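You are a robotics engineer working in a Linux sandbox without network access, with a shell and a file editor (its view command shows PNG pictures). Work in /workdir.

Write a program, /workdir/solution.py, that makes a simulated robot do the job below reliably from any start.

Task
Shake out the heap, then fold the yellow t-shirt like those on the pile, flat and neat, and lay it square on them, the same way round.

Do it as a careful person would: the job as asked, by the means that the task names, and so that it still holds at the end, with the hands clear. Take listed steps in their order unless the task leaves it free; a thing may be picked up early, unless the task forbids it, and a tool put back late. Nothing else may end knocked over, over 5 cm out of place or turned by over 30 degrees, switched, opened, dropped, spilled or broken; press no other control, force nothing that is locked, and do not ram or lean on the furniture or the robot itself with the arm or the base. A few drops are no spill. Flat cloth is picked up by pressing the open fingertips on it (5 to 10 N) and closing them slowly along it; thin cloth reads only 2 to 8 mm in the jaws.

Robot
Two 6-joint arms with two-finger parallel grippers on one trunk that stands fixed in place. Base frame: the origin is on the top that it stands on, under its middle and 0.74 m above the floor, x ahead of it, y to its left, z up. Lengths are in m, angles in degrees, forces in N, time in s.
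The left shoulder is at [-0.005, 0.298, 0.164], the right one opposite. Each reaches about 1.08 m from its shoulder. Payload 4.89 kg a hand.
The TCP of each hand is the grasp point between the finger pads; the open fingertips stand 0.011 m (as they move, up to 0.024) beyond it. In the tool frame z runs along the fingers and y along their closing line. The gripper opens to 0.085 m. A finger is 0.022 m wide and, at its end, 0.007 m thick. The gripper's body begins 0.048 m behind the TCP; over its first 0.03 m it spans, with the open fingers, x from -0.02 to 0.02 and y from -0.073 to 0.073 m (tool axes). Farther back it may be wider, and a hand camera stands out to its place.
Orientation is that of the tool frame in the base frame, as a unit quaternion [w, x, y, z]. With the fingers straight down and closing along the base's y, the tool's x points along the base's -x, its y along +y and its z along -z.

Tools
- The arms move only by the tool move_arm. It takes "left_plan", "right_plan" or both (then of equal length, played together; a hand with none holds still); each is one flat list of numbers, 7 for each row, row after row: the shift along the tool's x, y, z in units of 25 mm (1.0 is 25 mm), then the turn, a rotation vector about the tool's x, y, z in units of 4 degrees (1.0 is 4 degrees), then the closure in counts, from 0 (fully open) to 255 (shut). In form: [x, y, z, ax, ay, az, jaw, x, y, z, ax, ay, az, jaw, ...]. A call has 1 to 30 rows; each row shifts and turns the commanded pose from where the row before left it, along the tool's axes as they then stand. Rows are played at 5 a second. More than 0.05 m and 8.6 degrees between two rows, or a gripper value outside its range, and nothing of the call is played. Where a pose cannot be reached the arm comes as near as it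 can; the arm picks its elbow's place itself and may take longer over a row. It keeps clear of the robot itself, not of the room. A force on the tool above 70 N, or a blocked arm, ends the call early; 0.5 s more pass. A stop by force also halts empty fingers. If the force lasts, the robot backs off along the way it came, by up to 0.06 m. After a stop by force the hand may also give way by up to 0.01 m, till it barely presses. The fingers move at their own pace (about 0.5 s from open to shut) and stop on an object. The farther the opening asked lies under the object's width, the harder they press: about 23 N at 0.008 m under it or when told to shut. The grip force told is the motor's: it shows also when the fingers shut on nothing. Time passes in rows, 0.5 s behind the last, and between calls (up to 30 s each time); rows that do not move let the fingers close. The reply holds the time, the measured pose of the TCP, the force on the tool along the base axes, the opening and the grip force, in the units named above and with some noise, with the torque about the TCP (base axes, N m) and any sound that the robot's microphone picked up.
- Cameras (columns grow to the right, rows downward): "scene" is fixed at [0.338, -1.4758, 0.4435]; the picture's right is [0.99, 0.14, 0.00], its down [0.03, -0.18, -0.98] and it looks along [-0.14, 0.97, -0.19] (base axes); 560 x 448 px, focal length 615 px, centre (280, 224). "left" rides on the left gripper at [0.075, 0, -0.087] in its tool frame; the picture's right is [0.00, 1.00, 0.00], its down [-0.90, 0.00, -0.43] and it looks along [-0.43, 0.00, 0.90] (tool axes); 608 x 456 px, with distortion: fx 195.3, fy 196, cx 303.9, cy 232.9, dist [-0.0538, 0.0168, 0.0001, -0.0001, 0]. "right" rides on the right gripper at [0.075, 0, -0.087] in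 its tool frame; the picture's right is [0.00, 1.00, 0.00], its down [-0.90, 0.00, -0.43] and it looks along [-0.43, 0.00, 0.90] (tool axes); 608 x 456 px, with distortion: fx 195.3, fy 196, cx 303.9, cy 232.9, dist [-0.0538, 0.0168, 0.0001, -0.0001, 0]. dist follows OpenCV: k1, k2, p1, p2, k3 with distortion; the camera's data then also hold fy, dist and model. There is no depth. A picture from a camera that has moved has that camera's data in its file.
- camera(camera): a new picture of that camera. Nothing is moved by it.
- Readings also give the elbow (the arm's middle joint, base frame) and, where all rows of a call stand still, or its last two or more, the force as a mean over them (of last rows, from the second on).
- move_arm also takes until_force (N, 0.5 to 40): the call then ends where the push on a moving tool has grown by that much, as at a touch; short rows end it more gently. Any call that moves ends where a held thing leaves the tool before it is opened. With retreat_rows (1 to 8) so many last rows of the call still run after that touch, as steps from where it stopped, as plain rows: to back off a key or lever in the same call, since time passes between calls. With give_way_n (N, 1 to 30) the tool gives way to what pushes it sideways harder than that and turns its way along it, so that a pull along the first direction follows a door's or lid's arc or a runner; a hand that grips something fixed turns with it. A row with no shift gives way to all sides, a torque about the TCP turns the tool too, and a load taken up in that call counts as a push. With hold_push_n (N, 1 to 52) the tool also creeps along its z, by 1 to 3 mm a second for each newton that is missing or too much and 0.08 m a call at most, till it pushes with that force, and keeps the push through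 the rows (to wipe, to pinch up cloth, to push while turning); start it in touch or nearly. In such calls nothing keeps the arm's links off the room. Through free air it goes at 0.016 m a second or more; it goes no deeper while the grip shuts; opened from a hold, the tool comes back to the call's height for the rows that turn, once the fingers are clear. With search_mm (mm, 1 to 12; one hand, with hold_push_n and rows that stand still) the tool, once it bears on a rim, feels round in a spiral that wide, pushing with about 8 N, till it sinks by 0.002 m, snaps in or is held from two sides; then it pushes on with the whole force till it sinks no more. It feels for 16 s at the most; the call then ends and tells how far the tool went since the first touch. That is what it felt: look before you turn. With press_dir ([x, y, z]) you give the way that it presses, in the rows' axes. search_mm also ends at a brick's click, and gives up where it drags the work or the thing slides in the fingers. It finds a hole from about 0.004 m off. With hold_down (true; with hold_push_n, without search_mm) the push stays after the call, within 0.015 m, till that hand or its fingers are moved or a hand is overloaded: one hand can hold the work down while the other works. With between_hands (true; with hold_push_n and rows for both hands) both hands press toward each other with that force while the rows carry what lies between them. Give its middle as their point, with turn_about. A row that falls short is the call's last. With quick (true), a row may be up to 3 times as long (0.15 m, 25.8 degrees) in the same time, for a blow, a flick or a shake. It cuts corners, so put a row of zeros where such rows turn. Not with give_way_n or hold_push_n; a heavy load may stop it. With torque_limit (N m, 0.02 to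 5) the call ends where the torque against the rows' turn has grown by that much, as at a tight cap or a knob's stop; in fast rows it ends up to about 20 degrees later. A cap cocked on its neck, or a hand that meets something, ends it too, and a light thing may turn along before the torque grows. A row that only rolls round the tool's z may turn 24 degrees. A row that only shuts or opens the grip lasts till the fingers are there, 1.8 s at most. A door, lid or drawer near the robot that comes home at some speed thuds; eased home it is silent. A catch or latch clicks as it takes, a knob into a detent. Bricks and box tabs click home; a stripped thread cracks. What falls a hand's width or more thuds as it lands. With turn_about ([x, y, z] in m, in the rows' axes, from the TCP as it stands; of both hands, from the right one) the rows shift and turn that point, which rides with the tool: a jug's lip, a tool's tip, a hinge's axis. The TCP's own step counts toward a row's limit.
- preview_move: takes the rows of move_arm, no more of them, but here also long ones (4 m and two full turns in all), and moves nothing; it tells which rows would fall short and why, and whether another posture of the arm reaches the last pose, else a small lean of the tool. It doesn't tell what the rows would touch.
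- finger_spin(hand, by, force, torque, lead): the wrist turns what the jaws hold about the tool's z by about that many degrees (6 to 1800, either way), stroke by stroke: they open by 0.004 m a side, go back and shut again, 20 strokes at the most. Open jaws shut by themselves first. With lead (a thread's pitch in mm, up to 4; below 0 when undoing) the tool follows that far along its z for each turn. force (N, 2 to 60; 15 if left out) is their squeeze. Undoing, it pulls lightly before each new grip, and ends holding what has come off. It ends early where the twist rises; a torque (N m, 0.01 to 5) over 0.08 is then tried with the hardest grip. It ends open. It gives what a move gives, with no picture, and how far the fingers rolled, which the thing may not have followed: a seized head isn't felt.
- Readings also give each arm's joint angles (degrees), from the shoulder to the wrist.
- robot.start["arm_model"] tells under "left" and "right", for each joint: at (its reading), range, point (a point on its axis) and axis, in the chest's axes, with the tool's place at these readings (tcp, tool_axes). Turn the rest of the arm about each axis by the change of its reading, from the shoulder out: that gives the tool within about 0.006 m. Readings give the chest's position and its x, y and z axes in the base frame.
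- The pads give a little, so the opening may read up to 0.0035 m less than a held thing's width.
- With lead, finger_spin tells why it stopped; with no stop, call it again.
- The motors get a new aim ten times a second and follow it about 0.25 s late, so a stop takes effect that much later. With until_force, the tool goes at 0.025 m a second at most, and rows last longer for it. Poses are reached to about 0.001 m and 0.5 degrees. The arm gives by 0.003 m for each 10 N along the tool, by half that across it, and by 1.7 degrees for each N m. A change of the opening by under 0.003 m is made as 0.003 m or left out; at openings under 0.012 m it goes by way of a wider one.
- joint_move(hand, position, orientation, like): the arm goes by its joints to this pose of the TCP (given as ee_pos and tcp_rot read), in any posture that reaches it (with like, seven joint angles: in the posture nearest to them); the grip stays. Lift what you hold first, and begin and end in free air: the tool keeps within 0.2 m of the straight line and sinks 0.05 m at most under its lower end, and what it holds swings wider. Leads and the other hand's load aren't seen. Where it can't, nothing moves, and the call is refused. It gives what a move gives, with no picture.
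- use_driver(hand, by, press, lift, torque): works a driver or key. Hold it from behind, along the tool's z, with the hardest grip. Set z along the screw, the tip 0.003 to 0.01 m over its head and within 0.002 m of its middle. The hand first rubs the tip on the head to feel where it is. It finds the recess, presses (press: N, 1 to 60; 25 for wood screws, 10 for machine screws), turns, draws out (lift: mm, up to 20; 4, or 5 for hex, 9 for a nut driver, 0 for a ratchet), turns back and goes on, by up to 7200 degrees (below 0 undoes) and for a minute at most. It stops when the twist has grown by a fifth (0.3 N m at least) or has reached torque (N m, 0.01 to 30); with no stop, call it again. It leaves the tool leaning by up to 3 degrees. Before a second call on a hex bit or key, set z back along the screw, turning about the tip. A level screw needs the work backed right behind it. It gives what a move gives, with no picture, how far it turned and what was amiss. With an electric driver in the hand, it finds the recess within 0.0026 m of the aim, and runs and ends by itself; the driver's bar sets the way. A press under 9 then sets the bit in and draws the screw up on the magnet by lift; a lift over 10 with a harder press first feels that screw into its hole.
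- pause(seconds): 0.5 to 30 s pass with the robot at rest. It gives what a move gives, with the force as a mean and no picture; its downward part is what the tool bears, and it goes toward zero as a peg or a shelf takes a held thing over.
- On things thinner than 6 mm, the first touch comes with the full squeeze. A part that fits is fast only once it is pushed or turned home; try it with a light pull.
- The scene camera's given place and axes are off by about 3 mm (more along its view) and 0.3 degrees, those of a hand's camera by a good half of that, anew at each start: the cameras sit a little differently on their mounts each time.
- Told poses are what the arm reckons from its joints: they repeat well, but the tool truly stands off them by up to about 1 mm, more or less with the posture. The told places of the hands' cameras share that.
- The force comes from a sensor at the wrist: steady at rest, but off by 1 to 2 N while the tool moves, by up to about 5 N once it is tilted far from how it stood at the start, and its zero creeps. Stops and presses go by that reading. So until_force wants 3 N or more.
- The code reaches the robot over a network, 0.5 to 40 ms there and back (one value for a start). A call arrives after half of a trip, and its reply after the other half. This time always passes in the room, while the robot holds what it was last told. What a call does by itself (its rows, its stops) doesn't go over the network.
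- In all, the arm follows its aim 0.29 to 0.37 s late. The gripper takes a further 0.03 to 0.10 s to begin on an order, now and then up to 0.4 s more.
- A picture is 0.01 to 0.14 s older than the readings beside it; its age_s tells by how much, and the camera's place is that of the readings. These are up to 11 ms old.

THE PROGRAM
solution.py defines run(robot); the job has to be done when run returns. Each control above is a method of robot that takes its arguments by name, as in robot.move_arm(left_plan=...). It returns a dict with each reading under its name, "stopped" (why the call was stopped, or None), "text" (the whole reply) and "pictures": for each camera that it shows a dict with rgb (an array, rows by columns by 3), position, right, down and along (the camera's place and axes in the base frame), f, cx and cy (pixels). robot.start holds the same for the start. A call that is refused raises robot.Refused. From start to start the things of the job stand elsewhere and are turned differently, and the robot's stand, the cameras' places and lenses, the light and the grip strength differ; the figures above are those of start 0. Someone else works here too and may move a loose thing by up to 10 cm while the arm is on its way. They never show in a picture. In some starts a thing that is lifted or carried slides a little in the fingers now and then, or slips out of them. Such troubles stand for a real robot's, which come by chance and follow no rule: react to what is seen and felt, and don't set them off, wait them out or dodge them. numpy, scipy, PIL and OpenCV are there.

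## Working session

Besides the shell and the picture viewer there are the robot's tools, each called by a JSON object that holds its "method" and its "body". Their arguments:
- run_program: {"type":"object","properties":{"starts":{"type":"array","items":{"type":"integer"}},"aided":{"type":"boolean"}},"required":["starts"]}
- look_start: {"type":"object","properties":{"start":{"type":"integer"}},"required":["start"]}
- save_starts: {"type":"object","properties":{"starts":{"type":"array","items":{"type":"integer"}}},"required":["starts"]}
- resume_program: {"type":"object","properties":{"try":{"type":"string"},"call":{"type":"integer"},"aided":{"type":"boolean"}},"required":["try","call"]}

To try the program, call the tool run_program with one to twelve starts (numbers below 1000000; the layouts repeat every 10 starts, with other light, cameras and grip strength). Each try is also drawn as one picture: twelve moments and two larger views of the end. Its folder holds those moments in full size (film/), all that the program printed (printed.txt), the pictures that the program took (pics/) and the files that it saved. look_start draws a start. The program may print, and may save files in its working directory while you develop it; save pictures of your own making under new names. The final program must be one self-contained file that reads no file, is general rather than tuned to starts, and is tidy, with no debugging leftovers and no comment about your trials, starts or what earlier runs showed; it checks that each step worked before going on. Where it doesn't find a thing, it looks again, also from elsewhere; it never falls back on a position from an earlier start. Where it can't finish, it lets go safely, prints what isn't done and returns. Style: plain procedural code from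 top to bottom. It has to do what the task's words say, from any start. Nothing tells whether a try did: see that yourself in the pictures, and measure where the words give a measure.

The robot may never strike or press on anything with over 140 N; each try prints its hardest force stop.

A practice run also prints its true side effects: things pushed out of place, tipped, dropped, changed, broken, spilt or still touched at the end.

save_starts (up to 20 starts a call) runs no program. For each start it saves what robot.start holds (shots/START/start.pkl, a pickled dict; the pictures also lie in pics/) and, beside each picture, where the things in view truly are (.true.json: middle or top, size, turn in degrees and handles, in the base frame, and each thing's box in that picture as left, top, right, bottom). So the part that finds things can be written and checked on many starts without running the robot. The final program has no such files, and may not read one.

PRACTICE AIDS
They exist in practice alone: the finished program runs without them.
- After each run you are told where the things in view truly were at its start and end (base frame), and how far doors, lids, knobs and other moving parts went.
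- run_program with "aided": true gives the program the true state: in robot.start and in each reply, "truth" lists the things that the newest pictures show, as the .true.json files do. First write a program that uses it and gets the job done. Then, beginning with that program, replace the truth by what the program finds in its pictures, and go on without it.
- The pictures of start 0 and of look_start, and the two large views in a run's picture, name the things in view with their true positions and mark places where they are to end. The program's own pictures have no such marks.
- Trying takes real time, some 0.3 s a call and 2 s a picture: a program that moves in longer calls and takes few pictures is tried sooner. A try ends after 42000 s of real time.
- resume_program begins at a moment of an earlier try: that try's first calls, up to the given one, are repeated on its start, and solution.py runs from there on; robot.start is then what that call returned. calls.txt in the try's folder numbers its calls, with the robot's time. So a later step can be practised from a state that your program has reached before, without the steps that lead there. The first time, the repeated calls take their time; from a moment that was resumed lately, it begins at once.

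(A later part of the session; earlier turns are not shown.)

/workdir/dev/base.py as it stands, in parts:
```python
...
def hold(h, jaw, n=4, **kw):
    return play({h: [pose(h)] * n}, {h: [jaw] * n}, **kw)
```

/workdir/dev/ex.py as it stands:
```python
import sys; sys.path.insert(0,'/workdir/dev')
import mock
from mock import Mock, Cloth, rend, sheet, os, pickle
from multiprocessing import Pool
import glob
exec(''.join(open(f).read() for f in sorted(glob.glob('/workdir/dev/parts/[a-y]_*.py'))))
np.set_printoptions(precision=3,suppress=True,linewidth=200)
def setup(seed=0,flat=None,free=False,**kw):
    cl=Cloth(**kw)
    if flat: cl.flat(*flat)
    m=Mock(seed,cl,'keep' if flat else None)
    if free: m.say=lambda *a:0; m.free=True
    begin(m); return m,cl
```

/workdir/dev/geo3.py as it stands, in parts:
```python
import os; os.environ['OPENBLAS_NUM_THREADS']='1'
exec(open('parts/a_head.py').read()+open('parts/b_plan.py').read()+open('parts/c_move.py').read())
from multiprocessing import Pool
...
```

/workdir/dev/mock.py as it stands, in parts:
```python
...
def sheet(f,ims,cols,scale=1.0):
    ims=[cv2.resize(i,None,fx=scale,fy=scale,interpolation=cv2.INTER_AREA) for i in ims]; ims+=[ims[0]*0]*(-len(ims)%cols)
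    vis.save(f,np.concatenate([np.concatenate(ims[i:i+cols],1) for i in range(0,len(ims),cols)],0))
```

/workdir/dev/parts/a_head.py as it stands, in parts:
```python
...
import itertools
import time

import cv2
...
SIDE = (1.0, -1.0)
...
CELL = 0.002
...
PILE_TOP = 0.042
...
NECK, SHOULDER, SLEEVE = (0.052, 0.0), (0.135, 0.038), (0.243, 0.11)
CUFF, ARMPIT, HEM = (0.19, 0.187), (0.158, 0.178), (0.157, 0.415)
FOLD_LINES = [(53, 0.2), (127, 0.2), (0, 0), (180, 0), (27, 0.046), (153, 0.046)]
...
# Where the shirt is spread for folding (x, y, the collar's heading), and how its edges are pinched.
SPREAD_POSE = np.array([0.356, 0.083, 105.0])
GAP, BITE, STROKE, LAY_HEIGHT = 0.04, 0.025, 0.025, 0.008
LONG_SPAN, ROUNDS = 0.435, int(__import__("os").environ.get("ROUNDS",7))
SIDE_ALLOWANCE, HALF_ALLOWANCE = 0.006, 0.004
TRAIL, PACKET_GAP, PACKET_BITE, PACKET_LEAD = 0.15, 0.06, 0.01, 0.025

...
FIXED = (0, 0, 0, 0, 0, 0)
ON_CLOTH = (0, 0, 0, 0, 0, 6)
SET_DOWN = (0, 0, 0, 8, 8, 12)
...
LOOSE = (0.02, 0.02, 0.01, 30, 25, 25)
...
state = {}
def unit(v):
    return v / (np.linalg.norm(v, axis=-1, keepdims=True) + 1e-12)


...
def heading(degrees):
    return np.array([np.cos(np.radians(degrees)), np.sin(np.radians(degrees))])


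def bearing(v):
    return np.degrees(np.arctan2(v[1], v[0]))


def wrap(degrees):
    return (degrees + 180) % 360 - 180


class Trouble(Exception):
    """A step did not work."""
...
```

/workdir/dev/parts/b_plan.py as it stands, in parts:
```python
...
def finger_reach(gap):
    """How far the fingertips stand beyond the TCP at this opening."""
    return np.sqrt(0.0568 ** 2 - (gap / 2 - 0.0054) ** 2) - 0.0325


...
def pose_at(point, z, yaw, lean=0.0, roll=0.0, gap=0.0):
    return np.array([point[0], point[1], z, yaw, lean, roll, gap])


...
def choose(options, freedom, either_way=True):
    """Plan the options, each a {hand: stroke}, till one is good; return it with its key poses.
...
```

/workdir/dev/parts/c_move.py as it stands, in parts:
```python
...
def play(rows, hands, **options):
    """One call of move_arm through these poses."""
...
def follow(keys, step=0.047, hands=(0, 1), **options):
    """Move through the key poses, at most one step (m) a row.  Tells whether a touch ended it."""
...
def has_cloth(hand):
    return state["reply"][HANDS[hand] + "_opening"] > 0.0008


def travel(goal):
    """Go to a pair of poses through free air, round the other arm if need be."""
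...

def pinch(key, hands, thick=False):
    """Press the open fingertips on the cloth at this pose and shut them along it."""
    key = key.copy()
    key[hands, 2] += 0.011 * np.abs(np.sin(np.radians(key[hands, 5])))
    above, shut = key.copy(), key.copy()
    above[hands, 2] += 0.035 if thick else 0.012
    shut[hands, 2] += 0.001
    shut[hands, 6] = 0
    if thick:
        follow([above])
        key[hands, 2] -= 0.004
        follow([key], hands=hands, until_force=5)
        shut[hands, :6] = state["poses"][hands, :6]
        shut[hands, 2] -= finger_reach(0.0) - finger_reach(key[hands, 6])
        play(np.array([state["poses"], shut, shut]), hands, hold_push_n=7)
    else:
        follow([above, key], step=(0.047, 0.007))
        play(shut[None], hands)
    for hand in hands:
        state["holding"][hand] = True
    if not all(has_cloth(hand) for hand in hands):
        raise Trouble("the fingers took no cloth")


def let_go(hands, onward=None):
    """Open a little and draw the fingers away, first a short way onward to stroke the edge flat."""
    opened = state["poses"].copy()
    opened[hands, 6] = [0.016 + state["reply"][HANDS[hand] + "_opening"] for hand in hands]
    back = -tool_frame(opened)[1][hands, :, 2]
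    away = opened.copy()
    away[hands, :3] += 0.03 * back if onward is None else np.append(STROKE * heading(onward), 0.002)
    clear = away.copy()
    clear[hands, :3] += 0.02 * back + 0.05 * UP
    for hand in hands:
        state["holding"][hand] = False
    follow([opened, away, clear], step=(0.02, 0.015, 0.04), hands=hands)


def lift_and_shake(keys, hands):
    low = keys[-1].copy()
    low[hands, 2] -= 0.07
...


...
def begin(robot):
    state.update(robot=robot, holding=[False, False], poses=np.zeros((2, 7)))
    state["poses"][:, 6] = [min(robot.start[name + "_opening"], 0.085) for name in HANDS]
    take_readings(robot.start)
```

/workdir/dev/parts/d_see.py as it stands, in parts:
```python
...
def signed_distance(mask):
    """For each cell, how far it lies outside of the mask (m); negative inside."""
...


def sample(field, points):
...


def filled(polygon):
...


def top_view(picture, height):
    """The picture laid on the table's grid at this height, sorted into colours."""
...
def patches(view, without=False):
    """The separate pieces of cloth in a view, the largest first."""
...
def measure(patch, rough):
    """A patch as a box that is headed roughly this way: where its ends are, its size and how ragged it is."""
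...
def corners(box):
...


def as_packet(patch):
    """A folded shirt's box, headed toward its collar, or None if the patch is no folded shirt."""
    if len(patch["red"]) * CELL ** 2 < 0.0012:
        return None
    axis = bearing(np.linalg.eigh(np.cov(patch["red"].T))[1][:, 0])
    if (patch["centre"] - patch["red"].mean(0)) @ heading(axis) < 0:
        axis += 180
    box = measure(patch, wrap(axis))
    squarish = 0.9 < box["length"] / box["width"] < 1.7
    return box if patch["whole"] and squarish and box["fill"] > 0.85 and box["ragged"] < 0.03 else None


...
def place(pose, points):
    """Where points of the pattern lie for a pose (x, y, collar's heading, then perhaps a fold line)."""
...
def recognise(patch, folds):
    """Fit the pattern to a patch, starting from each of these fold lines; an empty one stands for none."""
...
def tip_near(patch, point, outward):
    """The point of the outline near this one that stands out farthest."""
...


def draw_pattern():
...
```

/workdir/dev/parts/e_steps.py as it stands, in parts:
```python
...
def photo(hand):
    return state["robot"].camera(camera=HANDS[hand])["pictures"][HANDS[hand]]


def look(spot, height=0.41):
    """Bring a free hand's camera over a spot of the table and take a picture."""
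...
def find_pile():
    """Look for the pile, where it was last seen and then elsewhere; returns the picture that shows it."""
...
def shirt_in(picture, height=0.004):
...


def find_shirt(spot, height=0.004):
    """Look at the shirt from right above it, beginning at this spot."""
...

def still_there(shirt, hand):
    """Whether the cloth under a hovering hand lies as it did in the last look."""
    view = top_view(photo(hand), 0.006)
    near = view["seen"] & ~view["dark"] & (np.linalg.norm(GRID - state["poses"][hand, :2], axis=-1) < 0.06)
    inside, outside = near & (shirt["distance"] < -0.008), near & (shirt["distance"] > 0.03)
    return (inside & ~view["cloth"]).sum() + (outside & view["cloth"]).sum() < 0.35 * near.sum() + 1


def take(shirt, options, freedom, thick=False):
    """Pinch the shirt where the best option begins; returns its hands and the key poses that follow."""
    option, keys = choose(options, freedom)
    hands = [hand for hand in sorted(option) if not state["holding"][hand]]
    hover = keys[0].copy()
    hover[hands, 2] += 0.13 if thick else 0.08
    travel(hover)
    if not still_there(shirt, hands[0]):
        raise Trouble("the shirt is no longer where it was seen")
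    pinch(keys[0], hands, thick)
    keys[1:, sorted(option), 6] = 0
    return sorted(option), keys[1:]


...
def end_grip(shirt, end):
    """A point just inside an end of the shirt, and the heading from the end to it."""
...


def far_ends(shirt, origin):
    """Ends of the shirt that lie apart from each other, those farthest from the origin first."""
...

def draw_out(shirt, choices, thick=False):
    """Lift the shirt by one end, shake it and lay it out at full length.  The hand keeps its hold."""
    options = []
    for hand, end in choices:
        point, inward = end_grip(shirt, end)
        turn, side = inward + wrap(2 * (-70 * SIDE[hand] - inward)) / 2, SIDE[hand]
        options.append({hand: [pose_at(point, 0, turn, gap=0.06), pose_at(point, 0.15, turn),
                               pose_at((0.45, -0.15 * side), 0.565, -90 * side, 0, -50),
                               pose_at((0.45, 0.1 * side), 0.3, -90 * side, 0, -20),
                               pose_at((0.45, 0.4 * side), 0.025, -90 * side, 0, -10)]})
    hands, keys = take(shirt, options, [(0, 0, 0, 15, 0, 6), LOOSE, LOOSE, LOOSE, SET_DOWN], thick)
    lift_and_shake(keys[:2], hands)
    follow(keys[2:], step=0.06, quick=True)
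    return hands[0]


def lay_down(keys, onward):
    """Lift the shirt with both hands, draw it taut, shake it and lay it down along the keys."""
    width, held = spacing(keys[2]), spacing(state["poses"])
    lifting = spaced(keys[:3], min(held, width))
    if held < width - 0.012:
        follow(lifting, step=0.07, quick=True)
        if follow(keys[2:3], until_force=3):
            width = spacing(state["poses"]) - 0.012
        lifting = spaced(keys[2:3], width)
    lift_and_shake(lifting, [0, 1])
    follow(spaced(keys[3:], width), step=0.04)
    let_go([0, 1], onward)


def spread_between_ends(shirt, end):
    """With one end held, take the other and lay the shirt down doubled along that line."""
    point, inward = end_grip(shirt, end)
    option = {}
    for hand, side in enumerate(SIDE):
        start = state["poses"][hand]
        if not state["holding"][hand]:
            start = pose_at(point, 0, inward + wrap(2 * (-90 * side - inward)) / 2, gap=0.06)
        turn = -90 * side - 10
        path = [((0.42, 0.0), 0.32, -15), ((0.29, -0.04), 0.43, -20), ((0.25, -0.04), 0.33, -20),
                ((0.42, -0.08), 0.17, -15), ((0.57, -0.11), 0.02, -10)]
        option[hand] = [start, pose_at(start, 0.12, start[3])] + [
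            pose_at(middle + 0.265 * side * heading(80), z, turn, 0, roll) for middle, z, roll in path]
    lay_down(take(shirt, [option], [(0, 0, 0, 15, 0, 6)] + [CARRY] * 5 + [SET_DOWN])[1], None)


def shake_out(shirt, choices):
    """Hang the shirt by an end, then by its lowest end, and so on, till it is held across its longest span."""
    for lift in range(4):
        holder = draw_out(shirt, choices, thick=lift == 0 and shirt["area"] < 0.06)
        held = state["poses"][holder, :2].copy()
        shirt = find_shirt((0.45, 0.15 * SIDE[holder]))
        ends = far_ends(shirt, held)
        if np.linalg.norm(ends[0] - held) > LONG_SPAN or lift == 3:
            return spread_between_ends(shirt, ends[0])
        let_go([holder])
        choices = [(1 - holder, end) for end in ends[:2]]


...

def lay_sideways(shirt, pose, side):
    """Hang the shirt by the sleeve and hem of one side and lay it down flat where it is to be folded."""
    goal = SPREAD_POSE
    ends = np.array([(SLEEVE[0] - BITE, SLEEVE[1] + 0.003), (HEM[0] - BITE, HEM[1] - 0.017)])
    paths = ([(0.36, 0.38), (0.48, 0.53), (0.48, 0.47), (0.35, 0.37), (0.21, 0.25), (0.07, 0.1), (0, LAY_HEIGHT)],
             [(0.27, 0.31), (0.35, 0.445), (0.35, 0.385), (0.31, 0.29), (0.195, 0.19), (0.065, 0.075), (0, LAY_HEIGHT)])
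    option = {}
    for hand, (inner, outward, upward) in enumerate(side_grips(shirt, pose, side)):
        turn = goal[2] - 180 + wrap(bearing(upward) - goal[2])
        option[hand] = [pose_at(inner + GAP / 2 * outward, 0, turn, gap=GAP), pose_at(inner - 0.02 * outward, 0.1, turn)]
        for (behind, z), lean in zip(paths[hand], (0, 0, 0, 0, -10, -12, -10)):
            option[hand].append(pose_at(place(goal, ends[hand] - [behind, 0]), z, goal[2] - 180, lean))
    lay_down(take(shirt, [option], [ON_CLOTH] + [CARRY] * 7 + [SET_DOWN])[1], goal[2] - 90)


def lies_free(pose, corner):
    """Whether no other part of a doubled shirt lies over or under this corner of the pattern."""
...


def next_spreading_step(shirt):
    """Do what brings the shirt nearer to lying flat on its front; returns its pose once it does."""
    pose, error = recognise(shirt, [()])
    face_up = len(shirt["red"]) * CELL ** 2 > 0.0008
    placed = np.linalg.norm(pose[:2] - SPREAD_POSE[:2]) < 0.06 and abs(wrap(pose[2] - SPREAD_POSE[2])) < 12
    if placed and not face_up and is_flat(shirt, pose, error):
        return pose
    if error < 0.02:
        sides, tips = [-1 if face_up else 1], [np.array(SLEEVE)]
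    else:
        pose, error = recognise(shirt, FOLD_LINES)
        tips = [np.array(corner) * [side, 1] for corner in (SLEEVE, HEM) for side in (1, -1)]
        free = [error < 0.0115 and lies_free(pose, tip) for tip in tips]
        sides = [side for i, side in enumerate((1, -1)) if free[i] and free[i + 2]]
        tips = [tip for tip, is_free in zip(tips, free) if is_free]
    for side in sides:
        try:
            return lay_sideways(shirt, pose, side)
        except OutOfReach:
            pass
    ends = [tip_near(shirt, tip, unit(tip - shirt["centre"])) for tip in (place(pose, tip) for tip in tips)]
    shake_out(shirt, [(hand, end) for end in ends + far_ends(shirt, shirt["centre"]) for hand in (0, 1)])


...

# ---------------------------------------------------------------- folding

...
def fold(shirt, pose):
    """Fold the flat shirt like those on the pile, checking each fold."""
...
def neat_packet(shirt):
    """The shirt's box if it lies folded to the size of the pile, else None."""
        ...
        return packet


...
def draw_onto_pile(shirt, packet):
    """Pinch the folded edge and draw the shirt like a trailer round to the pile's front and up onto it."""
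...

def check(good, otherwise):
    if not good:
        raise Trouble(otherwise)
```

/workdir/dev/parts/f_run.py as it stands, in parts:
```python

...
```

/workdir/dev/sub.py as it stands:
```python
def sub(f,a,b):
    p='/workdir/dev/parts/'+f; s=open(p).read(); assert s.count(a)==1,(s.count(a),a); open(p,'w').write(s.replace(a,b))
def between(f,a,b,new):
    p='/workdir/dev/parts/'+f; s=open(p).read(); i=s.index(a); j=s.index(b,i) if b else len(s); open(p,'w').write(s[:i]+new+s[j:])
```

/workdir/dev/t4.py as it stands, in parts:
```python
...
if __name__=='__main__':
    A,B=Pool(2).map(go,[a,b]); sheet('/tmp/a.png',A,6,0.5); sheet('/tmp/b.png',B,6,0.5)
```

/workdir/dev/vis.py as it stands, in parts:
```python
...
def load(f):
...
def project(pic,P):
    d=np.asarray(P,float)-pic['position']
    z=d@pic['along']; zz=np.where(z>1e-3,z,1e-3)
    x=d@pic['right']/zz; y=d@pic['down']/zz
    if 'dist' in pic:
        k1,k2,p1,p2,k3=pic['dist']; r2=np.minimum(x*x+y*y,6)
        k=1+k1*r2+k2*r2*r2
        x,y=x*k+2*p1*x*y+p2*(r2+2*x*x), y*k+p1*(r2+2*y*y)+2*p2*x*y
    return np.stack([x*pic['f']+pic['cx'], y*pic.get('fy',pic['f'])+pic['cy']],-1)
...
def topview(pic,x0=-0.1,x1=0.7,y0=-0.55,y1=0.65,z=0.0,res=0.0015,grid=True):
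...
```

```bash
cd /workdir/dev; cat > /tmp/ed.py <<'EOF'
import sys; sys.path.insert(0,'/workdir/dev')
from sub import *
sub('a_head.py','SPREAD_POSE = np.array([0.356, 0.083, 105.0])','SPREAD_POSE = np.array([0.356, 0.098, 105.0])')
sub('a_head.py','LONG_SPAN, ROUNDS = 0.435, int(__import__("os").environ.get("ROUNDS",7))','LONG_SPAN, FLAT, CLOSING_ROWS = 0.435, 0.008, 1\nROUNDS, PATIENCE = 14, 600')
sub('a_head.py','import time\n','')
between('c_move.py','def pinch(','def let_go(','''def pinch(key, hands, thick=False):
    """Press the open fingertips on the cloth at this pose and shut them along it, wider if they take none."""
    key, empty = key.copy(), list(hands)
    key[hands, 2] += 0.011 * np.abs(np.sin(np.radians(key[hands, 5])))
    for _ in range(3):
        above, shut = key.copy(), key.copy()
        above[empty, 2] += 0.035 if thick else 0.012
        shut[empty, 2] += 0.001
        shut[empty, 6] = 0
        if thick:
            follow([above], hands=empty)
            follow([key - [0, 0, 0.004, 0, 0, 0, 0]], hands=empty, until_force=5)
            shut[empty, :6] = state["poses"][empty, :6]
            shut[empty, 2] -= finger_reach(0.0) - finger_reach(key[empty, 6])
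            play(np.array([state["poses"], shut, shut]), empty, hold_push_n=7)
        else:
            follow([above, key], step=(0.047, 0.007), hands=empty)
            play(np.linspace(key, shut, CLOSING_ROWS + 1)[1:], empty)
        for hand in empty:
            state["holding"][hand] = has_cloth(hand)
        empty = [hand for hand in empty if not has_cloth(hand)]
        if not empty:
            return
        follow([state["poses"] + [0, 0, 0.015, 0, 0, 0, 0]], hands=empty)
        key[empty, 2] -= 0.001
        key[empty, 6] = np.minimum(key[empty, 6] + 0.02, 0.08)
    raise Trouble("the fingers took no cloth")


''')
between('e_steps.py','def draw_out(','def lay_down(','''def trailing_stroke(hand):
    """From high up, down and across the table, so that what hangs from the hand comes to lie behind it."""
    side = SIDE[hand]
    return [pose_at((0.45, -0.15 * side), 0.565, -90 * side, 0, -50),
            pose_at((0.45, 0.1 * side), 0.3, -90 * side, 0, -20),
            pose_at((0.45, 0.4 * side), 0.025, -90 * side, 0, -10)]


def draw_out(shirt, choices, thick=False):
    """Lift the shirt by one end, shake it and lay it out at full length.  The hand keeps its hold."""
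    options = []
    for hand, end in choices:
        point, inward = end_grip(shirt, end)
        turn = inward + wrap(2 * (-70 * SIDE[hand] - inward)) / 2
        options.append({hand: [pose_at(point, 0, turn, gap=0.06), pose_at(point, 0.15, turn)] + trailing_stroke(hand)})
    hands, keys = take(shirt, options, [(0, 0, 0, 15, 0, 6), LOOSE, LOOSE, LOOSE, SET_DOWN], thick)
    lift_and_shake(keys[:2], hands)
    follow(keys[2:], step=0.06, quick=True)
    return hands[0]


''')
sub('e_steps.py','''((0.42, 0.0), 0.32, -15), ((0.29, -0.04), 0.43, -20), ((0.25, -0.04), 0.33, -20),
                ((0.42, -0.08), 0.17, -15), ((0.57, -0.11), 0.02, -10)]''','''((0.42, 0.0), 0.32, -15), ((0.29, -0.04), 0.43, -20), ((0.24, -0.04), 0.33, -20),
                ((0.4, -0.08), 0.17, -15), ((0.545, -0.11), 0.02, -10)]''')
sub('e_steps.py','''    for lift in range(4):
        holder = draw_out(shirt, choices, thick=lift == 0 and shirt["area"] < 0.06)''','''    state["side_lays"] = 0
    for lift in range(3):
        holder = draw_out(shirt, choices, thick=lift == 0 and shirt["area"] < 0.06)''')
sub('e_steps.py','LONG_SPAN or lift == 3','LONG_SPAN or lift == 2')
sub('e_steps.py','''def lay_sideways(shirt, pose, side):''','''def spreading_place():
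    """The pose in which the shirt is to be spread, clear of the pile."""
    pose, pile = SPREAD_POSE.copy(), signed_distance(filled(corners(state["pile"])))
    while pose[1] > 0.02 and sample(pile, place(pose, state["rim"])).min() < 0.025:
        pose[1] -= 0.01
    return pose


def lay_sideways(shirt, pose, side):''')
sub('e_steps.py','    goal = SPREAD_POSE\n','    goal = spreading_place()\n')
sub('e_steps.py','''[SET_DOWN])[1], goal[2] - 90)
''','''[SET_DOWN])[1], goal[2] - 90)
    state["side_lays"] += 1
''')
between('e_steps.py','def next_spreading_step(','# ---------------------------------------------------------------- folding','''def shows(shirt, pose, corner):
    """Whether the outline reaches out to this corner of the pattern."""
    return sample(shirt["distance"], place(pose, [corner]))[0] < 0.035


def next_spreading_step(shirt):
    """Do what brings the shirt nearer to lying flat on its front; returns its pose once it does."""
    pose, error = recognise(shirt, [()])
    goal = spreading_place()
    face_up = len(shirt["red"]) * CELL ** 2 > 0.0008
    placed = np.linalg.norm(pose[:2] - goal[:2]) < 0.07 and abs(wrap(pose[2] - goal[2])) < 15
    if placed and not face_up and is_flat(shirt, pose, error):
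        return pose
    tips = [np.array(corner) * [side, 1] for corner in (SLEEVE, HEM) for side in (1, -1)]
    if error < (0.035 if placed and state["side_lays"] else 0.016):
        free = [shows(shirt, pose, tip) for tip in tips]
    else:
        pose, error = recognise(shirt, FOLD_LINES)
        free = [error < 0.0115 and lies_free(pose, tip) for tip in tips]
    sides = [side for i, side in enumerate((1, -1)) if free[i] and free[i + 2] and state["side_lays"] < 4]
    for side in sides[::-1] if face_up else sides:
        try:
            return lay_sideways(shirt, pose, side)
        except OutOfReach:
            pass
    ends = [tip_near(shirt, tip, unit(tip - shirt["centre"])) for tip in place(pose, tips)[free]]
    shake_out(shirt, [(hand, end) for end in ends + far_ends(shirt, shirt["centre"]) for hand in (0, 1)])


def is_flat(shirt, pose, error):
    return error < FLAT


''')
sub('c_move.py','state.update(robot=robot, holding','state.update(robot=robot, side_lays=0, holding')
sub('d_see.py','''def as_packet(patch):''','''def print_pose(patch, rough):
    """The middle of the print's red band, and the heading square to the band that is nearest to this one."""
    axis = bearing(np.linalg.eigh(np.cov(patch["red"].T))[1][:, 0])
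    return patch["red"].mean(0), rough + wrap(2 * (axis - rough)) / 2


def as_packet(patch):''')
sub('d_see.py','''    axis = bearing(np.linalg.eigh(np.cov(patch["red"].T))[1][:, 0])
    if (patch["centre"] - patch["red"].mean(0)) @ heading(axis) < 0:
        axis += 180
    box = measure(patch, wrap(axis))
''','''    middle, axis = print_pose(patch, bearing(patch["centre"] - patch["red"].mean(0)))
    box = measure(patch, wrap(axis))
    box["print"] = middle, wrap(axis)
''')
sub('e_steps.py','''def check(good, otherwise):''','''def packet_on_pile(packet):
    """Look at the pile; returns the patch there and the box of the folded shirt on it, found by its print."""
    pile = state["pile"]
    found = [patch for patch in patches(top_view(look(pile["centre"], 0.35), PILE_TOP + 0.016)) if len(patch["red"]) > 200]
    check(found, "the folded shirt is not to be seen on the pile")
    middle, axis = print_pose(found[0], pile["heading"])
    turn = axis - packet["print"][1]
    box = dict(packet, heading=wrap(packet["heading"] + turn), print=(middle, axis))
    for name in ("centre", "back"):
        offset = packet[name] - packet["print"][0]
        box[name] = middle + offset[0] * heading(turn) + offset[1] * heading(turn + 90)
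    return found[0], box


def overhang(box):
    """How far the corners of a box are from those of the pile, along the pile's edges."""
    axes = np.array([heading(state["pile"]["heading"]), heading(state["pile"]["heading"] + 90)])
    return np.abs((corners(box) - corners(state["pile"])) @ axes.T).max()


def shift_on_pile(patch, box):
    """Pinch the folded edge once more and draw it to the pile's edge."""
    pile = state["pile"]
    start = box["back"] + PACKET_BITE * heading(box["heading"])
    end = pile["back"] + PACKET_LEAD * heading(pile["heading"])
    stroke = [pose_at(start, PILE_TOP, box["heading"] + 270, gap=PACKET_GAP),
              pose_at((start + end) / 2, PILE_TOP + 0.03, pile["heading"] + 270, 15),
              pose_at(end, PILE_TOP + 0.014, pile["heading"] + 270, 30)]
    hands, keys = take(patch, [{1: stroke}], [ON_CLOTH, SET_DOWN, SET_DOWN], thick=True)
    follow(keys, step=0.02)
    let_go(hands)


def check(good, otherwise):''')
sub('e_steps.py','''def still_there(shirt, hand):''','''def still_there(shirt, hand, height):''')
sub('e_steps.py','view = top_view(photo(hand), 0.006)','view = top_view(photo(hand), height + 0.006)')
sub('e_steps.py','still_there(shirt, hands[0]):','still_there(shirt, hands[0], keys[0, hands[0], 2]):')
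open('/workdir/dev/parts/f_run.py','w').write('''

# ---------------------------------------------------------------- the job

def put_down():
    """Lay down whatever the hands still hold, and let go of it."""
    held = [hand for hand in (0, 1) if state["holding"][hand] and has_cloth(hand)]
    state["holding"] = [hand in held for hand in (0, 1)]
    try:
        if held and state["poses"][held, 2].max() > 0.14:
            if len(held) == 2:
                let_go([held.pop()])
            stroke = [state["poses"][held[0]]] + trailing_stroke(held[0])
            keys = choose([{held[0]: stroke}], [FIXED, LOOSE, LOOSE, SET_DOWN])[1]
            travel(keys[0])
            follow(keys[1:])
        elif held:
            low = state["poses"].copy()
            on_pile = signed_distance(filled(corners(state["pile"])))
            low[held, 2] = np.minimum(low[held, 2], 0.03 + PILE_TOP * (sample(on_pile, low[held, :2]) < 0.06))
            follow([low], hands=held)
    finally:
        if held:
            let_go(held)


def one_round(spot):
    """Look at the shirt and take it as far as it goes; returns what is still to be done, or None."""
    shirt = find_shirt(spot)
    packet = neat_packet(shirt)
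    if not packet:
        state["undone"] = "the shirt is not spread out, not folded and not on the pile"
        pose = next_spreading_step(shirt)
        if pose is None:
            return
        state["undone"] = "the shirt is not folded neatly and not on the pile"
        shirt = fold(shirt, pose)
        packet = neat_packet(shirt)
        check(packet, "the folded shirt is not neat")
    state["undone"] = "the folded shirt does not lie square on the pile"
    find_pile()
    draw_onto_pile(shirt, packet)
    for _ in range(3):
        patch, box = packet_on_pile(packet)
        if overhang(box) < SQUARE:
            state["undone"] = None
            return
        shift_on_pile(patch, box)


def run(robot):
    begin(robot)
    draw_pattern()
    state["undone"], spot = "the pile was not found", None
    for _ in range(ROUNDS):
        try:
            put_down()
            if not state["undone"] or state["reply"]["clock"] > PATIENCE:
                break
            if spot is None:
                heap = shirt_in(find_pile(), 0.02)
                spot = heap["centre"] if heap else (0.15, -0.2)
            else:
                spot = (0.41, -0.1)
            one_round(spot)
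        except (Trouble, robot.Refused) as trouble:
            print("Going back a step:", trouble)
    put_down()
    if state["undone"]:
        print("Not done:", state["undone"])
''')
sub('a_head.py','TRAIL, PACKET_GAP','SQUARE = 0.02\nTRAIL, PACKET_GAP')
EOF
python /tmp/ed.py; cat > t5.py <<'EOF'
from ex import *
import vis
draw_pattern(); ims=[]
for k in range(12,24):
    pic=vis.load(glob.glob(f'../runs/006_start{k}/snap_001*')[0]); v=top_view(pic,0.004); P=[p for p in patches(v) if p['centre'][1]<0][0]
    state.update(holding=[False,False],poses=np.zeros((2,7)),side_lays=0,pile=dict(centre=np.array([0.12,0.19]),heading=0,length=0.21,width=0.18))
    got=[]
    def take(shirt,options,freedom,thick=False):
        t=time.time(); o,keys=choose(options,freedom); got.append((o,keys,time.time()-t,thick)); raise KeyError
    import ex,time; ex.take=take; t=time.time()
    try: next_spreading_step(P)
    except KeyError: pass
    o,keys,dt,thick=got[0]; h=list(o)[0]; print(k,P['area'],h,keys[0,h],thick,'%.1f %.1f'%(dt,time.time()-t))
    im=vis.topview(pic,-0.05,0.35,-0.42,0.0,z=0.01,res=0.001,grid=False)[:400,:420].copy(); px=lambda p:(int((p[1]+0.42)/0.001),int((p[0]+0.05)/0.001))
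    for i,e in enumerate(far_ends(P,P['centre'])): cv2.putText(im,str(i),px(e),0,0.5,(255,255,255))
    for s in(1,-1): cv2.circle(im,px(keys[0,h,:2]+s*0.03*heading(keys[0,h,3]+90)),5,(255,0,255),-1)
    cv2.putText(im,str(k),(3,14),0,0.5,(255,0,0)); ims.append(im)
sheet('/tmp/a.png',ims,4)
EOF
python t5.py
```

```text
12 0.029768 0 [  0.178  -0.122   0.    -70.      0.      0.      0.06 ] True 0.3 1.8
13 0.029027999999999998 0 [  0.185  -0.125   0.    -70.      0.      0.      0.06 ] True 0.3 1.8
14 0.027368 0 [  0.21   -0.136   0.    -70.      0.      0.      0.06 ] True 3.2 4.5
15 0.02924 0 [  0.189  -0.125   0.    -70.      0.      0.      0.06 ] True 0.4 1.8
16 0.027912 0 [  0.211  -0.135   0.    -70.      0.      0.      0.06 ] True 3.1 4.5
17 0.028055999999999998 0 [  0.21   -0.136   0.    -70.      0.      0.      0.06 ] True 3.4 4.7
18 0.027892 0 [  0.208  -0.131   0.    -70.      0.      0.      0.06 ] True 3.1 4.4
19 0.027684 0 [  0.202  -0.131   0.    -70.      0.      0.      0.06 ] True 3.0 4.5
20 0.029439999999999997 0 [  0.184  -0.123   0.    -70.      0.      0.      0.06 ] True 0.4 1.8
21 0.02924 0 [  0.187  -0.127   0.    -70.      0.      0.      0.06 ] True 0.4 1.9
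22 0.029324 0 [  0.189  -0.121   0.    -70.      0.      0.      0.06 ] True 0.3 1.9
23 0.02898 0 [  0.181  -0.121   0.    -70.      0.      0.      0.06 ] True 0.4 1.9
```

View /tmp/a.png

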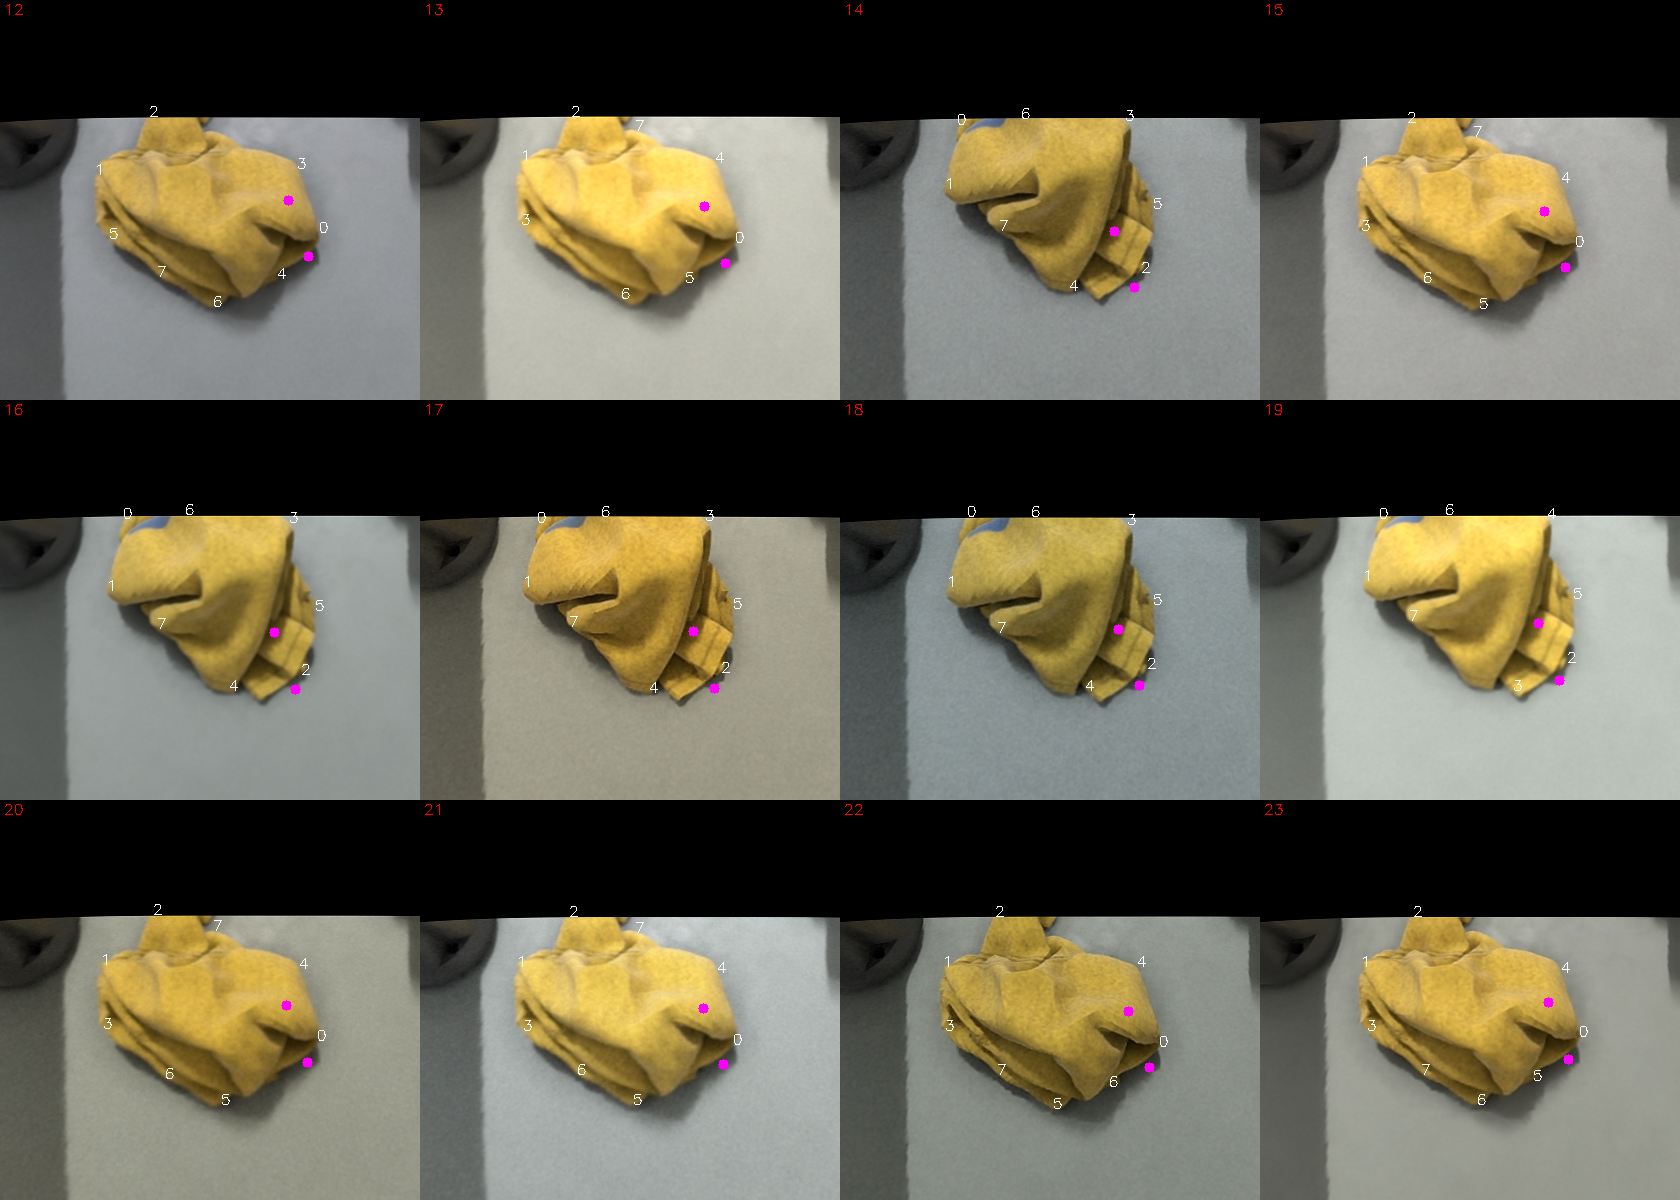

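```bash
cd /workdir/dev; ls ../runs/003_start0/*.pkl ../runs/004*/*.pkl ../runs/005*/snap_00[12]*.pkl 2>/dev/null | head -40; cat > t6.py <<'EOF'
from ex import *
import vis,ex,time
draw_pattern(); ims=[]
for k in range(10):
  for cam in('left','right'):
    pic=pickle.load(open(f'../shots/{k}/start.pkl','rb'))['pictures'][cam]
    try: v=top_view(pic,0.01)
    except Trouble: continue
    P=[p for p in patches(v) if p['centre'][1]<0]
    if P: print(k,cam,P[0]['whole'],P[0]['area'],P[0]['centre'])
EOF
python t6.py
```

```text
../runs/003_start0/snap_001_left.pkl
../runs/003_start0/snap_002_left.pkl
../runs/003_start0/snap_003_left.pkl
../runs/003_start0/snap_004_left.pkl
../runs/003_start0/snap_005_left.pkl
../runs/004_start2/snap_001_left.pkl
../runs/004_start2/snap_002_left.pkl
../runs/004_start2/snap_003_right.pkl
../runs/004_start2/snap_004_scene.pkl
../runs/004_start2/snap_005_right.pkl
../runs/004_start2/snap_006_scene.pkl
../runs/004_start9/snap_001_left.pkl
../runs/004_start9/snap_002_left.pkl
../runs/004_start9/snap_003_right.pkl
../runs/004_start9/snap_004_scene.pkl
../runs/004_start9/snap_005_right.pkl
../runs/004_start9/snap_006_scene.pkl
../runs/005_start2/snap_001_left.pkl
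../runs/005_start2/snap_002_left.pkl
../runs/005_start5/snap_001_left.pkl
../runs/005_start5/snap_002_left.pkl
../runs/005_start7/snap_001_left.pkl
../runs/005_start7/snap_002_left.pkl
../runs/005_start9/snap_001_left.pkl
../runs/005_start9/snap_002_left.pkl
0 right False 0.012643999999999999 [ 0.202 -0.208]
1 right True 0.022848 [ 0.175 -0.199]
2 left False 0.025727999999999997 [ 0.169 -0.215]
4 left False 0.017048 [ 0.177 -0.192]
5 right True 0.021724 [ 0.179 -0.203]
7 left False 0.021308 [ 0.163 -0.199]
7 right False 0.014404 [ 0.188 -0.194]
```

```bash
cd /workdir/dev; cat > t5.py <<'EOF'
from ex import *
import vis,ex,time
draw_pattern(); ims=[]
for f in sorted(glob.glob('../runs/00[345]*/snap_001*'))+sorted(glob.glob('../runs/003*/snap_00[2-5]*')):
    pic=vis.load(f); v=top_view(pic,0.004); P=[p for p in patches(v) if p['centre'][1]<0]
    if not P: continue
    P=P[0]
    state.update(holding=[False,False],poses=np.zeros((2,7)),side_lays=0,pile=dict(centre=np.array([0.12,0.19]),heading=0,length=0.21,width=0.18))
    got=[]
    def take(shirt,options,freedom,thick=False):
        t=time.time(); o,keys=choose(options,freedom); got.append((o,keys,time.time()-t,thick)); raise KeyError
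    ex.take=take; t=time.time()
    try: next_spreading_step(P)
    except KeyError: pass
    o,keys,dt,thick=got[0]; h=list(o)[0]; print(f,pic['position'],P['whole'],P['area'],h,keys[0,h],thick,'%.1f %.1f'%(dt,time.time()-t))
    im=vis.topview(pic,-0.05,0.35,-0.42,0.0,z=0.01,res=0.001,grid=False)[:400,:420].copy(); px=lambda p:(int((p[1]+0.42)/0.001),int((p[0]+0.05)/0.001))
    for i,e in enumerate(far_ends(P,P['centre'])): cv2.putText(im,str(i),px(e),0,0.5,(255,255,255))
    for s in(1,-1): cv2.circle(im,px(keys[0,h,:2]+s*0.03*heading(keys[0,h,3]+90)),5,(255,0,255),-1)
    cv2.putText(im,f[8:28],(3,14),0,0.5,(255,0,0)); ims.append(im)
sheet('/tmp/a.png',ims,4)
EOF
python t5.py
```

```text
../runs/003_start0/snap_001_left.pkl [0.308 0.101 0.508] True 0.031348 0 [  0.049  -0.257   0.    -70.      0.      0.      0.06 ] True 0.4 2.1
../runs/004_start2/snap_001_left.pkl [ 0.137 -0.173  0.279] True 0.031316 0 [  0.056  -0.242   0.    -70.      0.      0.      0.06 ] True 0.4 2.1
../runs/004_start9/snap_001_left.pkl [ 0.126 -0.162  0.283] True 0.030716 0 [  0.214  -0.132   0.    -70.      0.      0.      0.06 ] True 1.9 3.7
../runs/005_start2/snap_001_left.pkl [ 0.091 -0.211  0.248] True 0.033464 0 [  0.06   -0.239   0.    -70.      0.      0.      0.06 ] True 0.4 1.9
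../runs/005_start5/snap_001_left.pkl [ 0.09  -0.21   0.248] True 0.032548 0 [  0.06   -0.239   0.    -70.      0.      0.      0.06 ] True 0.4 2.1
../runs/005_start7/snap_001_left.pkl [ 0.062 -0.202  0.249] True 0.031636 0 [  0.217  -0.131   0.    -70.      0.      0.      0.06 ] True 1.8 3.5
../runs/005_start9/snap_001_left.pkl [ 0.062 -0.202  0.248] True 0.030987999999999998 0 [  0.206  -0.12    0.    -70.      0.      0.      0.06 ] True 1.9 3.6
../runs/003_start0/snap_002_left.pkl [0.249 0.15  0.311] False 0.035036 0 [  0.184  -0.137   0.    -70.      0.      0.      0.06 ] True 1.7 3.0
../runs/003_start0/snap_003_left.pkl [ 0.248 -0.001  0.311] True 0.033748 0 [  0.041  -0.261   0.    -70.      0.      0.      0.06 ] True 0.4 1.9
../runs/003_start0/snap_004_left.pkl [ 0.317 -0.149  0.361] True 0.031184 0 [  0.04   -0.244   0.    -70.      0.      0.      0.06 ] True 0.4 2.1
../runs/003_start0/snap_005_left.pkl [0.379 0.301 0.556] True 0.03286 0 [  0.188  -0.139   0.    -70.      0.      0.      0.06 ] True 3.7 5.3
```

View /tmp/a.png

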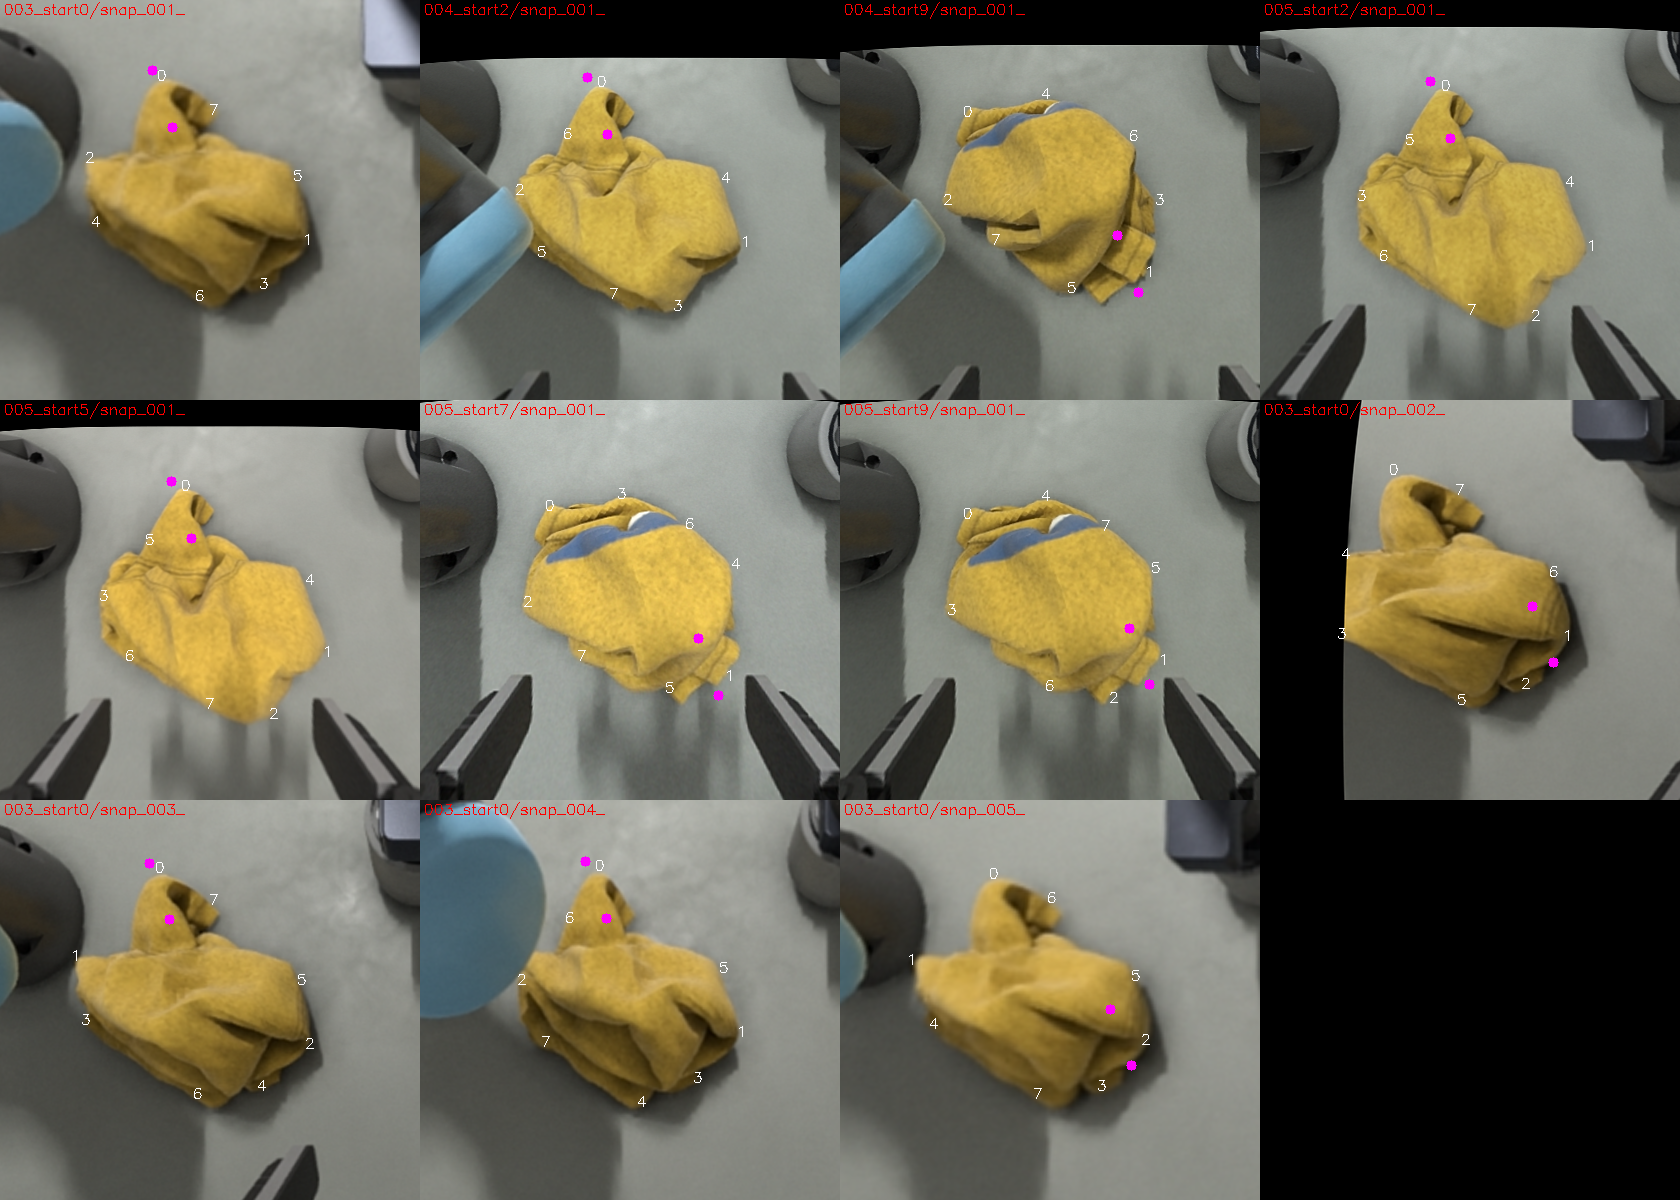

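```bash
cd /workdir/dev; ls ../runs/006_start16/pics | head -12; ls ../runs/006_start16/pics | wc -l; cat ../runs/006_start16/pics/$(ls ../runs/006_start16/pics | grep json | head -5 | tail -1); du -sh ../runs; df -h /workdir | tail -1; python - <<'EOF'
import pickle
d=pickle.load(open('/workdir/runs/006_start16/snap_019_c3flat_left.pkl','rb')); print(d['call'],{k:v for k,v in d['r'].items() if k!='text'}); print(d['r']['text'])
EOF
```

```text
000_left.json
000_left.png
000_right.json
000_right.png
000_scene.json
000_scene.png
002_left.json
002_left.png
005_left.json
005_left.png
009_left.json
009_left.png
82
{"position": [0.1644, -0.1961, 0.137], "right": [-0.8227, 0.5686, 0.0005], "down": [0.5129, 0.7418, 0.4322], "along": [0.2454, 0.3558, -0.9018], "f": 195.3, "cx": 303.9, "cy": 232.9, "fy": 196.0, "dist": [-0.0538, 0.0168, 0.0001, -0.0001, 0], "model": "radial", "age_s": 0.038}601M	../runs
/dev/vda        252G  2.2G   79G   3% /
41 {'stopped': None, 'clock': 62.9, 'left_ee_pos': [0.4994, -0.0194, 0.4204], 'left_tcp_rot': [0.002, 0.001, 1.0, 0.001], 'left_contact_force': [0.0, 0.0, 0.0], 'left_torque': [0.01, -0.01, 0.0], 'left_opening': 0.0851, 'left_grip_force': 0.0, 'left_joint angles': [32.6, 17.2, 0.0, 59.3, 76.5, 90.2, 32.6], 'left_elbow': [0.162, 0.3468, 0.5702], 'right_ee_pos': [0.4508, -0.6005, 0.3498], 'right_tcp_rot': [0.001, 0.001, 1.0, 0.002], 'right_contact_force': [0.3, 0.9, 0.2], 'right_torque': [-0.13, 0.04, -0.01], 'right_opening': 0.0851, 'right_grip_force': 0.1, 'right_joint angles': [-43.0, -11.2, 0.0, 99.6, 88.3, 89.8, -42.9], 'right_elbow': [0.0039, -0.358, 0.581], "left joints allow a turn about the tool's z of": [200.0, -140.0], "right joints allow a turn about the tool's z of": [210.0, -130.0], 'chest position': [-0.0002, 0.0001, 0.164], 'chest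 axes': [[1.0, -0.0001, 0.0], [0.0001, 1.0, 0.0], [0.0, 0.0, 1.0]], 'head pan, tilt': [-44.8, 65.5], 'truth': [{'name': 'yellow t-shirt', 'centre': [0.556, -0.071, 0.007], 'corners': [[0.406, -0.194, 0.007], [0.656, -0.321, 0.007], [0.63, 0.187, 0.01], [0.465, 0.106, 0.003]], 'top_z': 0.026, 'own_corners': [[0.638, -0.329, 0.002], [0.516, -0.124, 0.002], [0.617, 0.179, 0.001], [0.418, -0.189, 0.001]], 'lies_open': 0.62, 'neck': [0.442, 0.055, 0.002]}], 'shirt': {'name': 'yellow t-shirt', 'centre': [0.556, -0.071, 0.007], 'corners': [[0.406, -0.194, 0.007], [0.656, -0.321, 0.007], [0.63, 0.187, 0.01], [0.465, 0.106, 0.003]], 'top_z': 0.026, 'own_corners': [[0.638, -0.329, 0.002], [0.516, -0.124, 0.002], [0.617, 0.179, 0.001], [0.418, -0.189, 0.001]], 'lies_open': 0.62, 'neck': [0.442, 0.055, 0.002]}}
clock: 62.9
left_ee_pos: [0.4994, -0.0194, 0.4204]
left_tcp_rot: [0.002, 0.001, 1.0, 0.001]
left_contact_force: [0.0, 0.0, 0.0]
left_torque: [0.01, -0.01, 0.0]
left_opening: 0.0851
left_grip_force: 0.0
left_joint angles: [32.6, 17.2, 0.0, 59.3, 76.5, 90.2, 32.6]
left_elbow: [0.162, 0.3468, 0.5702]
right_ee_pos: [0.4508, -0.6005, 0.3498]
right_tcp_rot: [0.001, 0.001, 1.0, 0.002]
right_contact_force: [0.3, 0.9, 0.2]
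right_torque: [-0.13, 0.04, -0.01]
right_opening: 0.0851
right_grip_force: 0.1
right_joint angles: [-43.0, -11.2, 0.0, 99.6, 88.3, 89.8, -42.9]
right_elbow: [0.0039, -0.358, 0.581]
left joints allow a turn about the tool's z of: [200.0, -140.0]
right joints allow a turn about the tool's z of: [210.0, -130.0]
chest position: [-0.0002, 0.0001, 0.164]
chest axes: [[1.0, -0.0001, 0.0], [0.0001, 1.0, 0.0], [0.0, 0.0, 1.0]]
head pan, tilt: [-44.8, 65.5]
```

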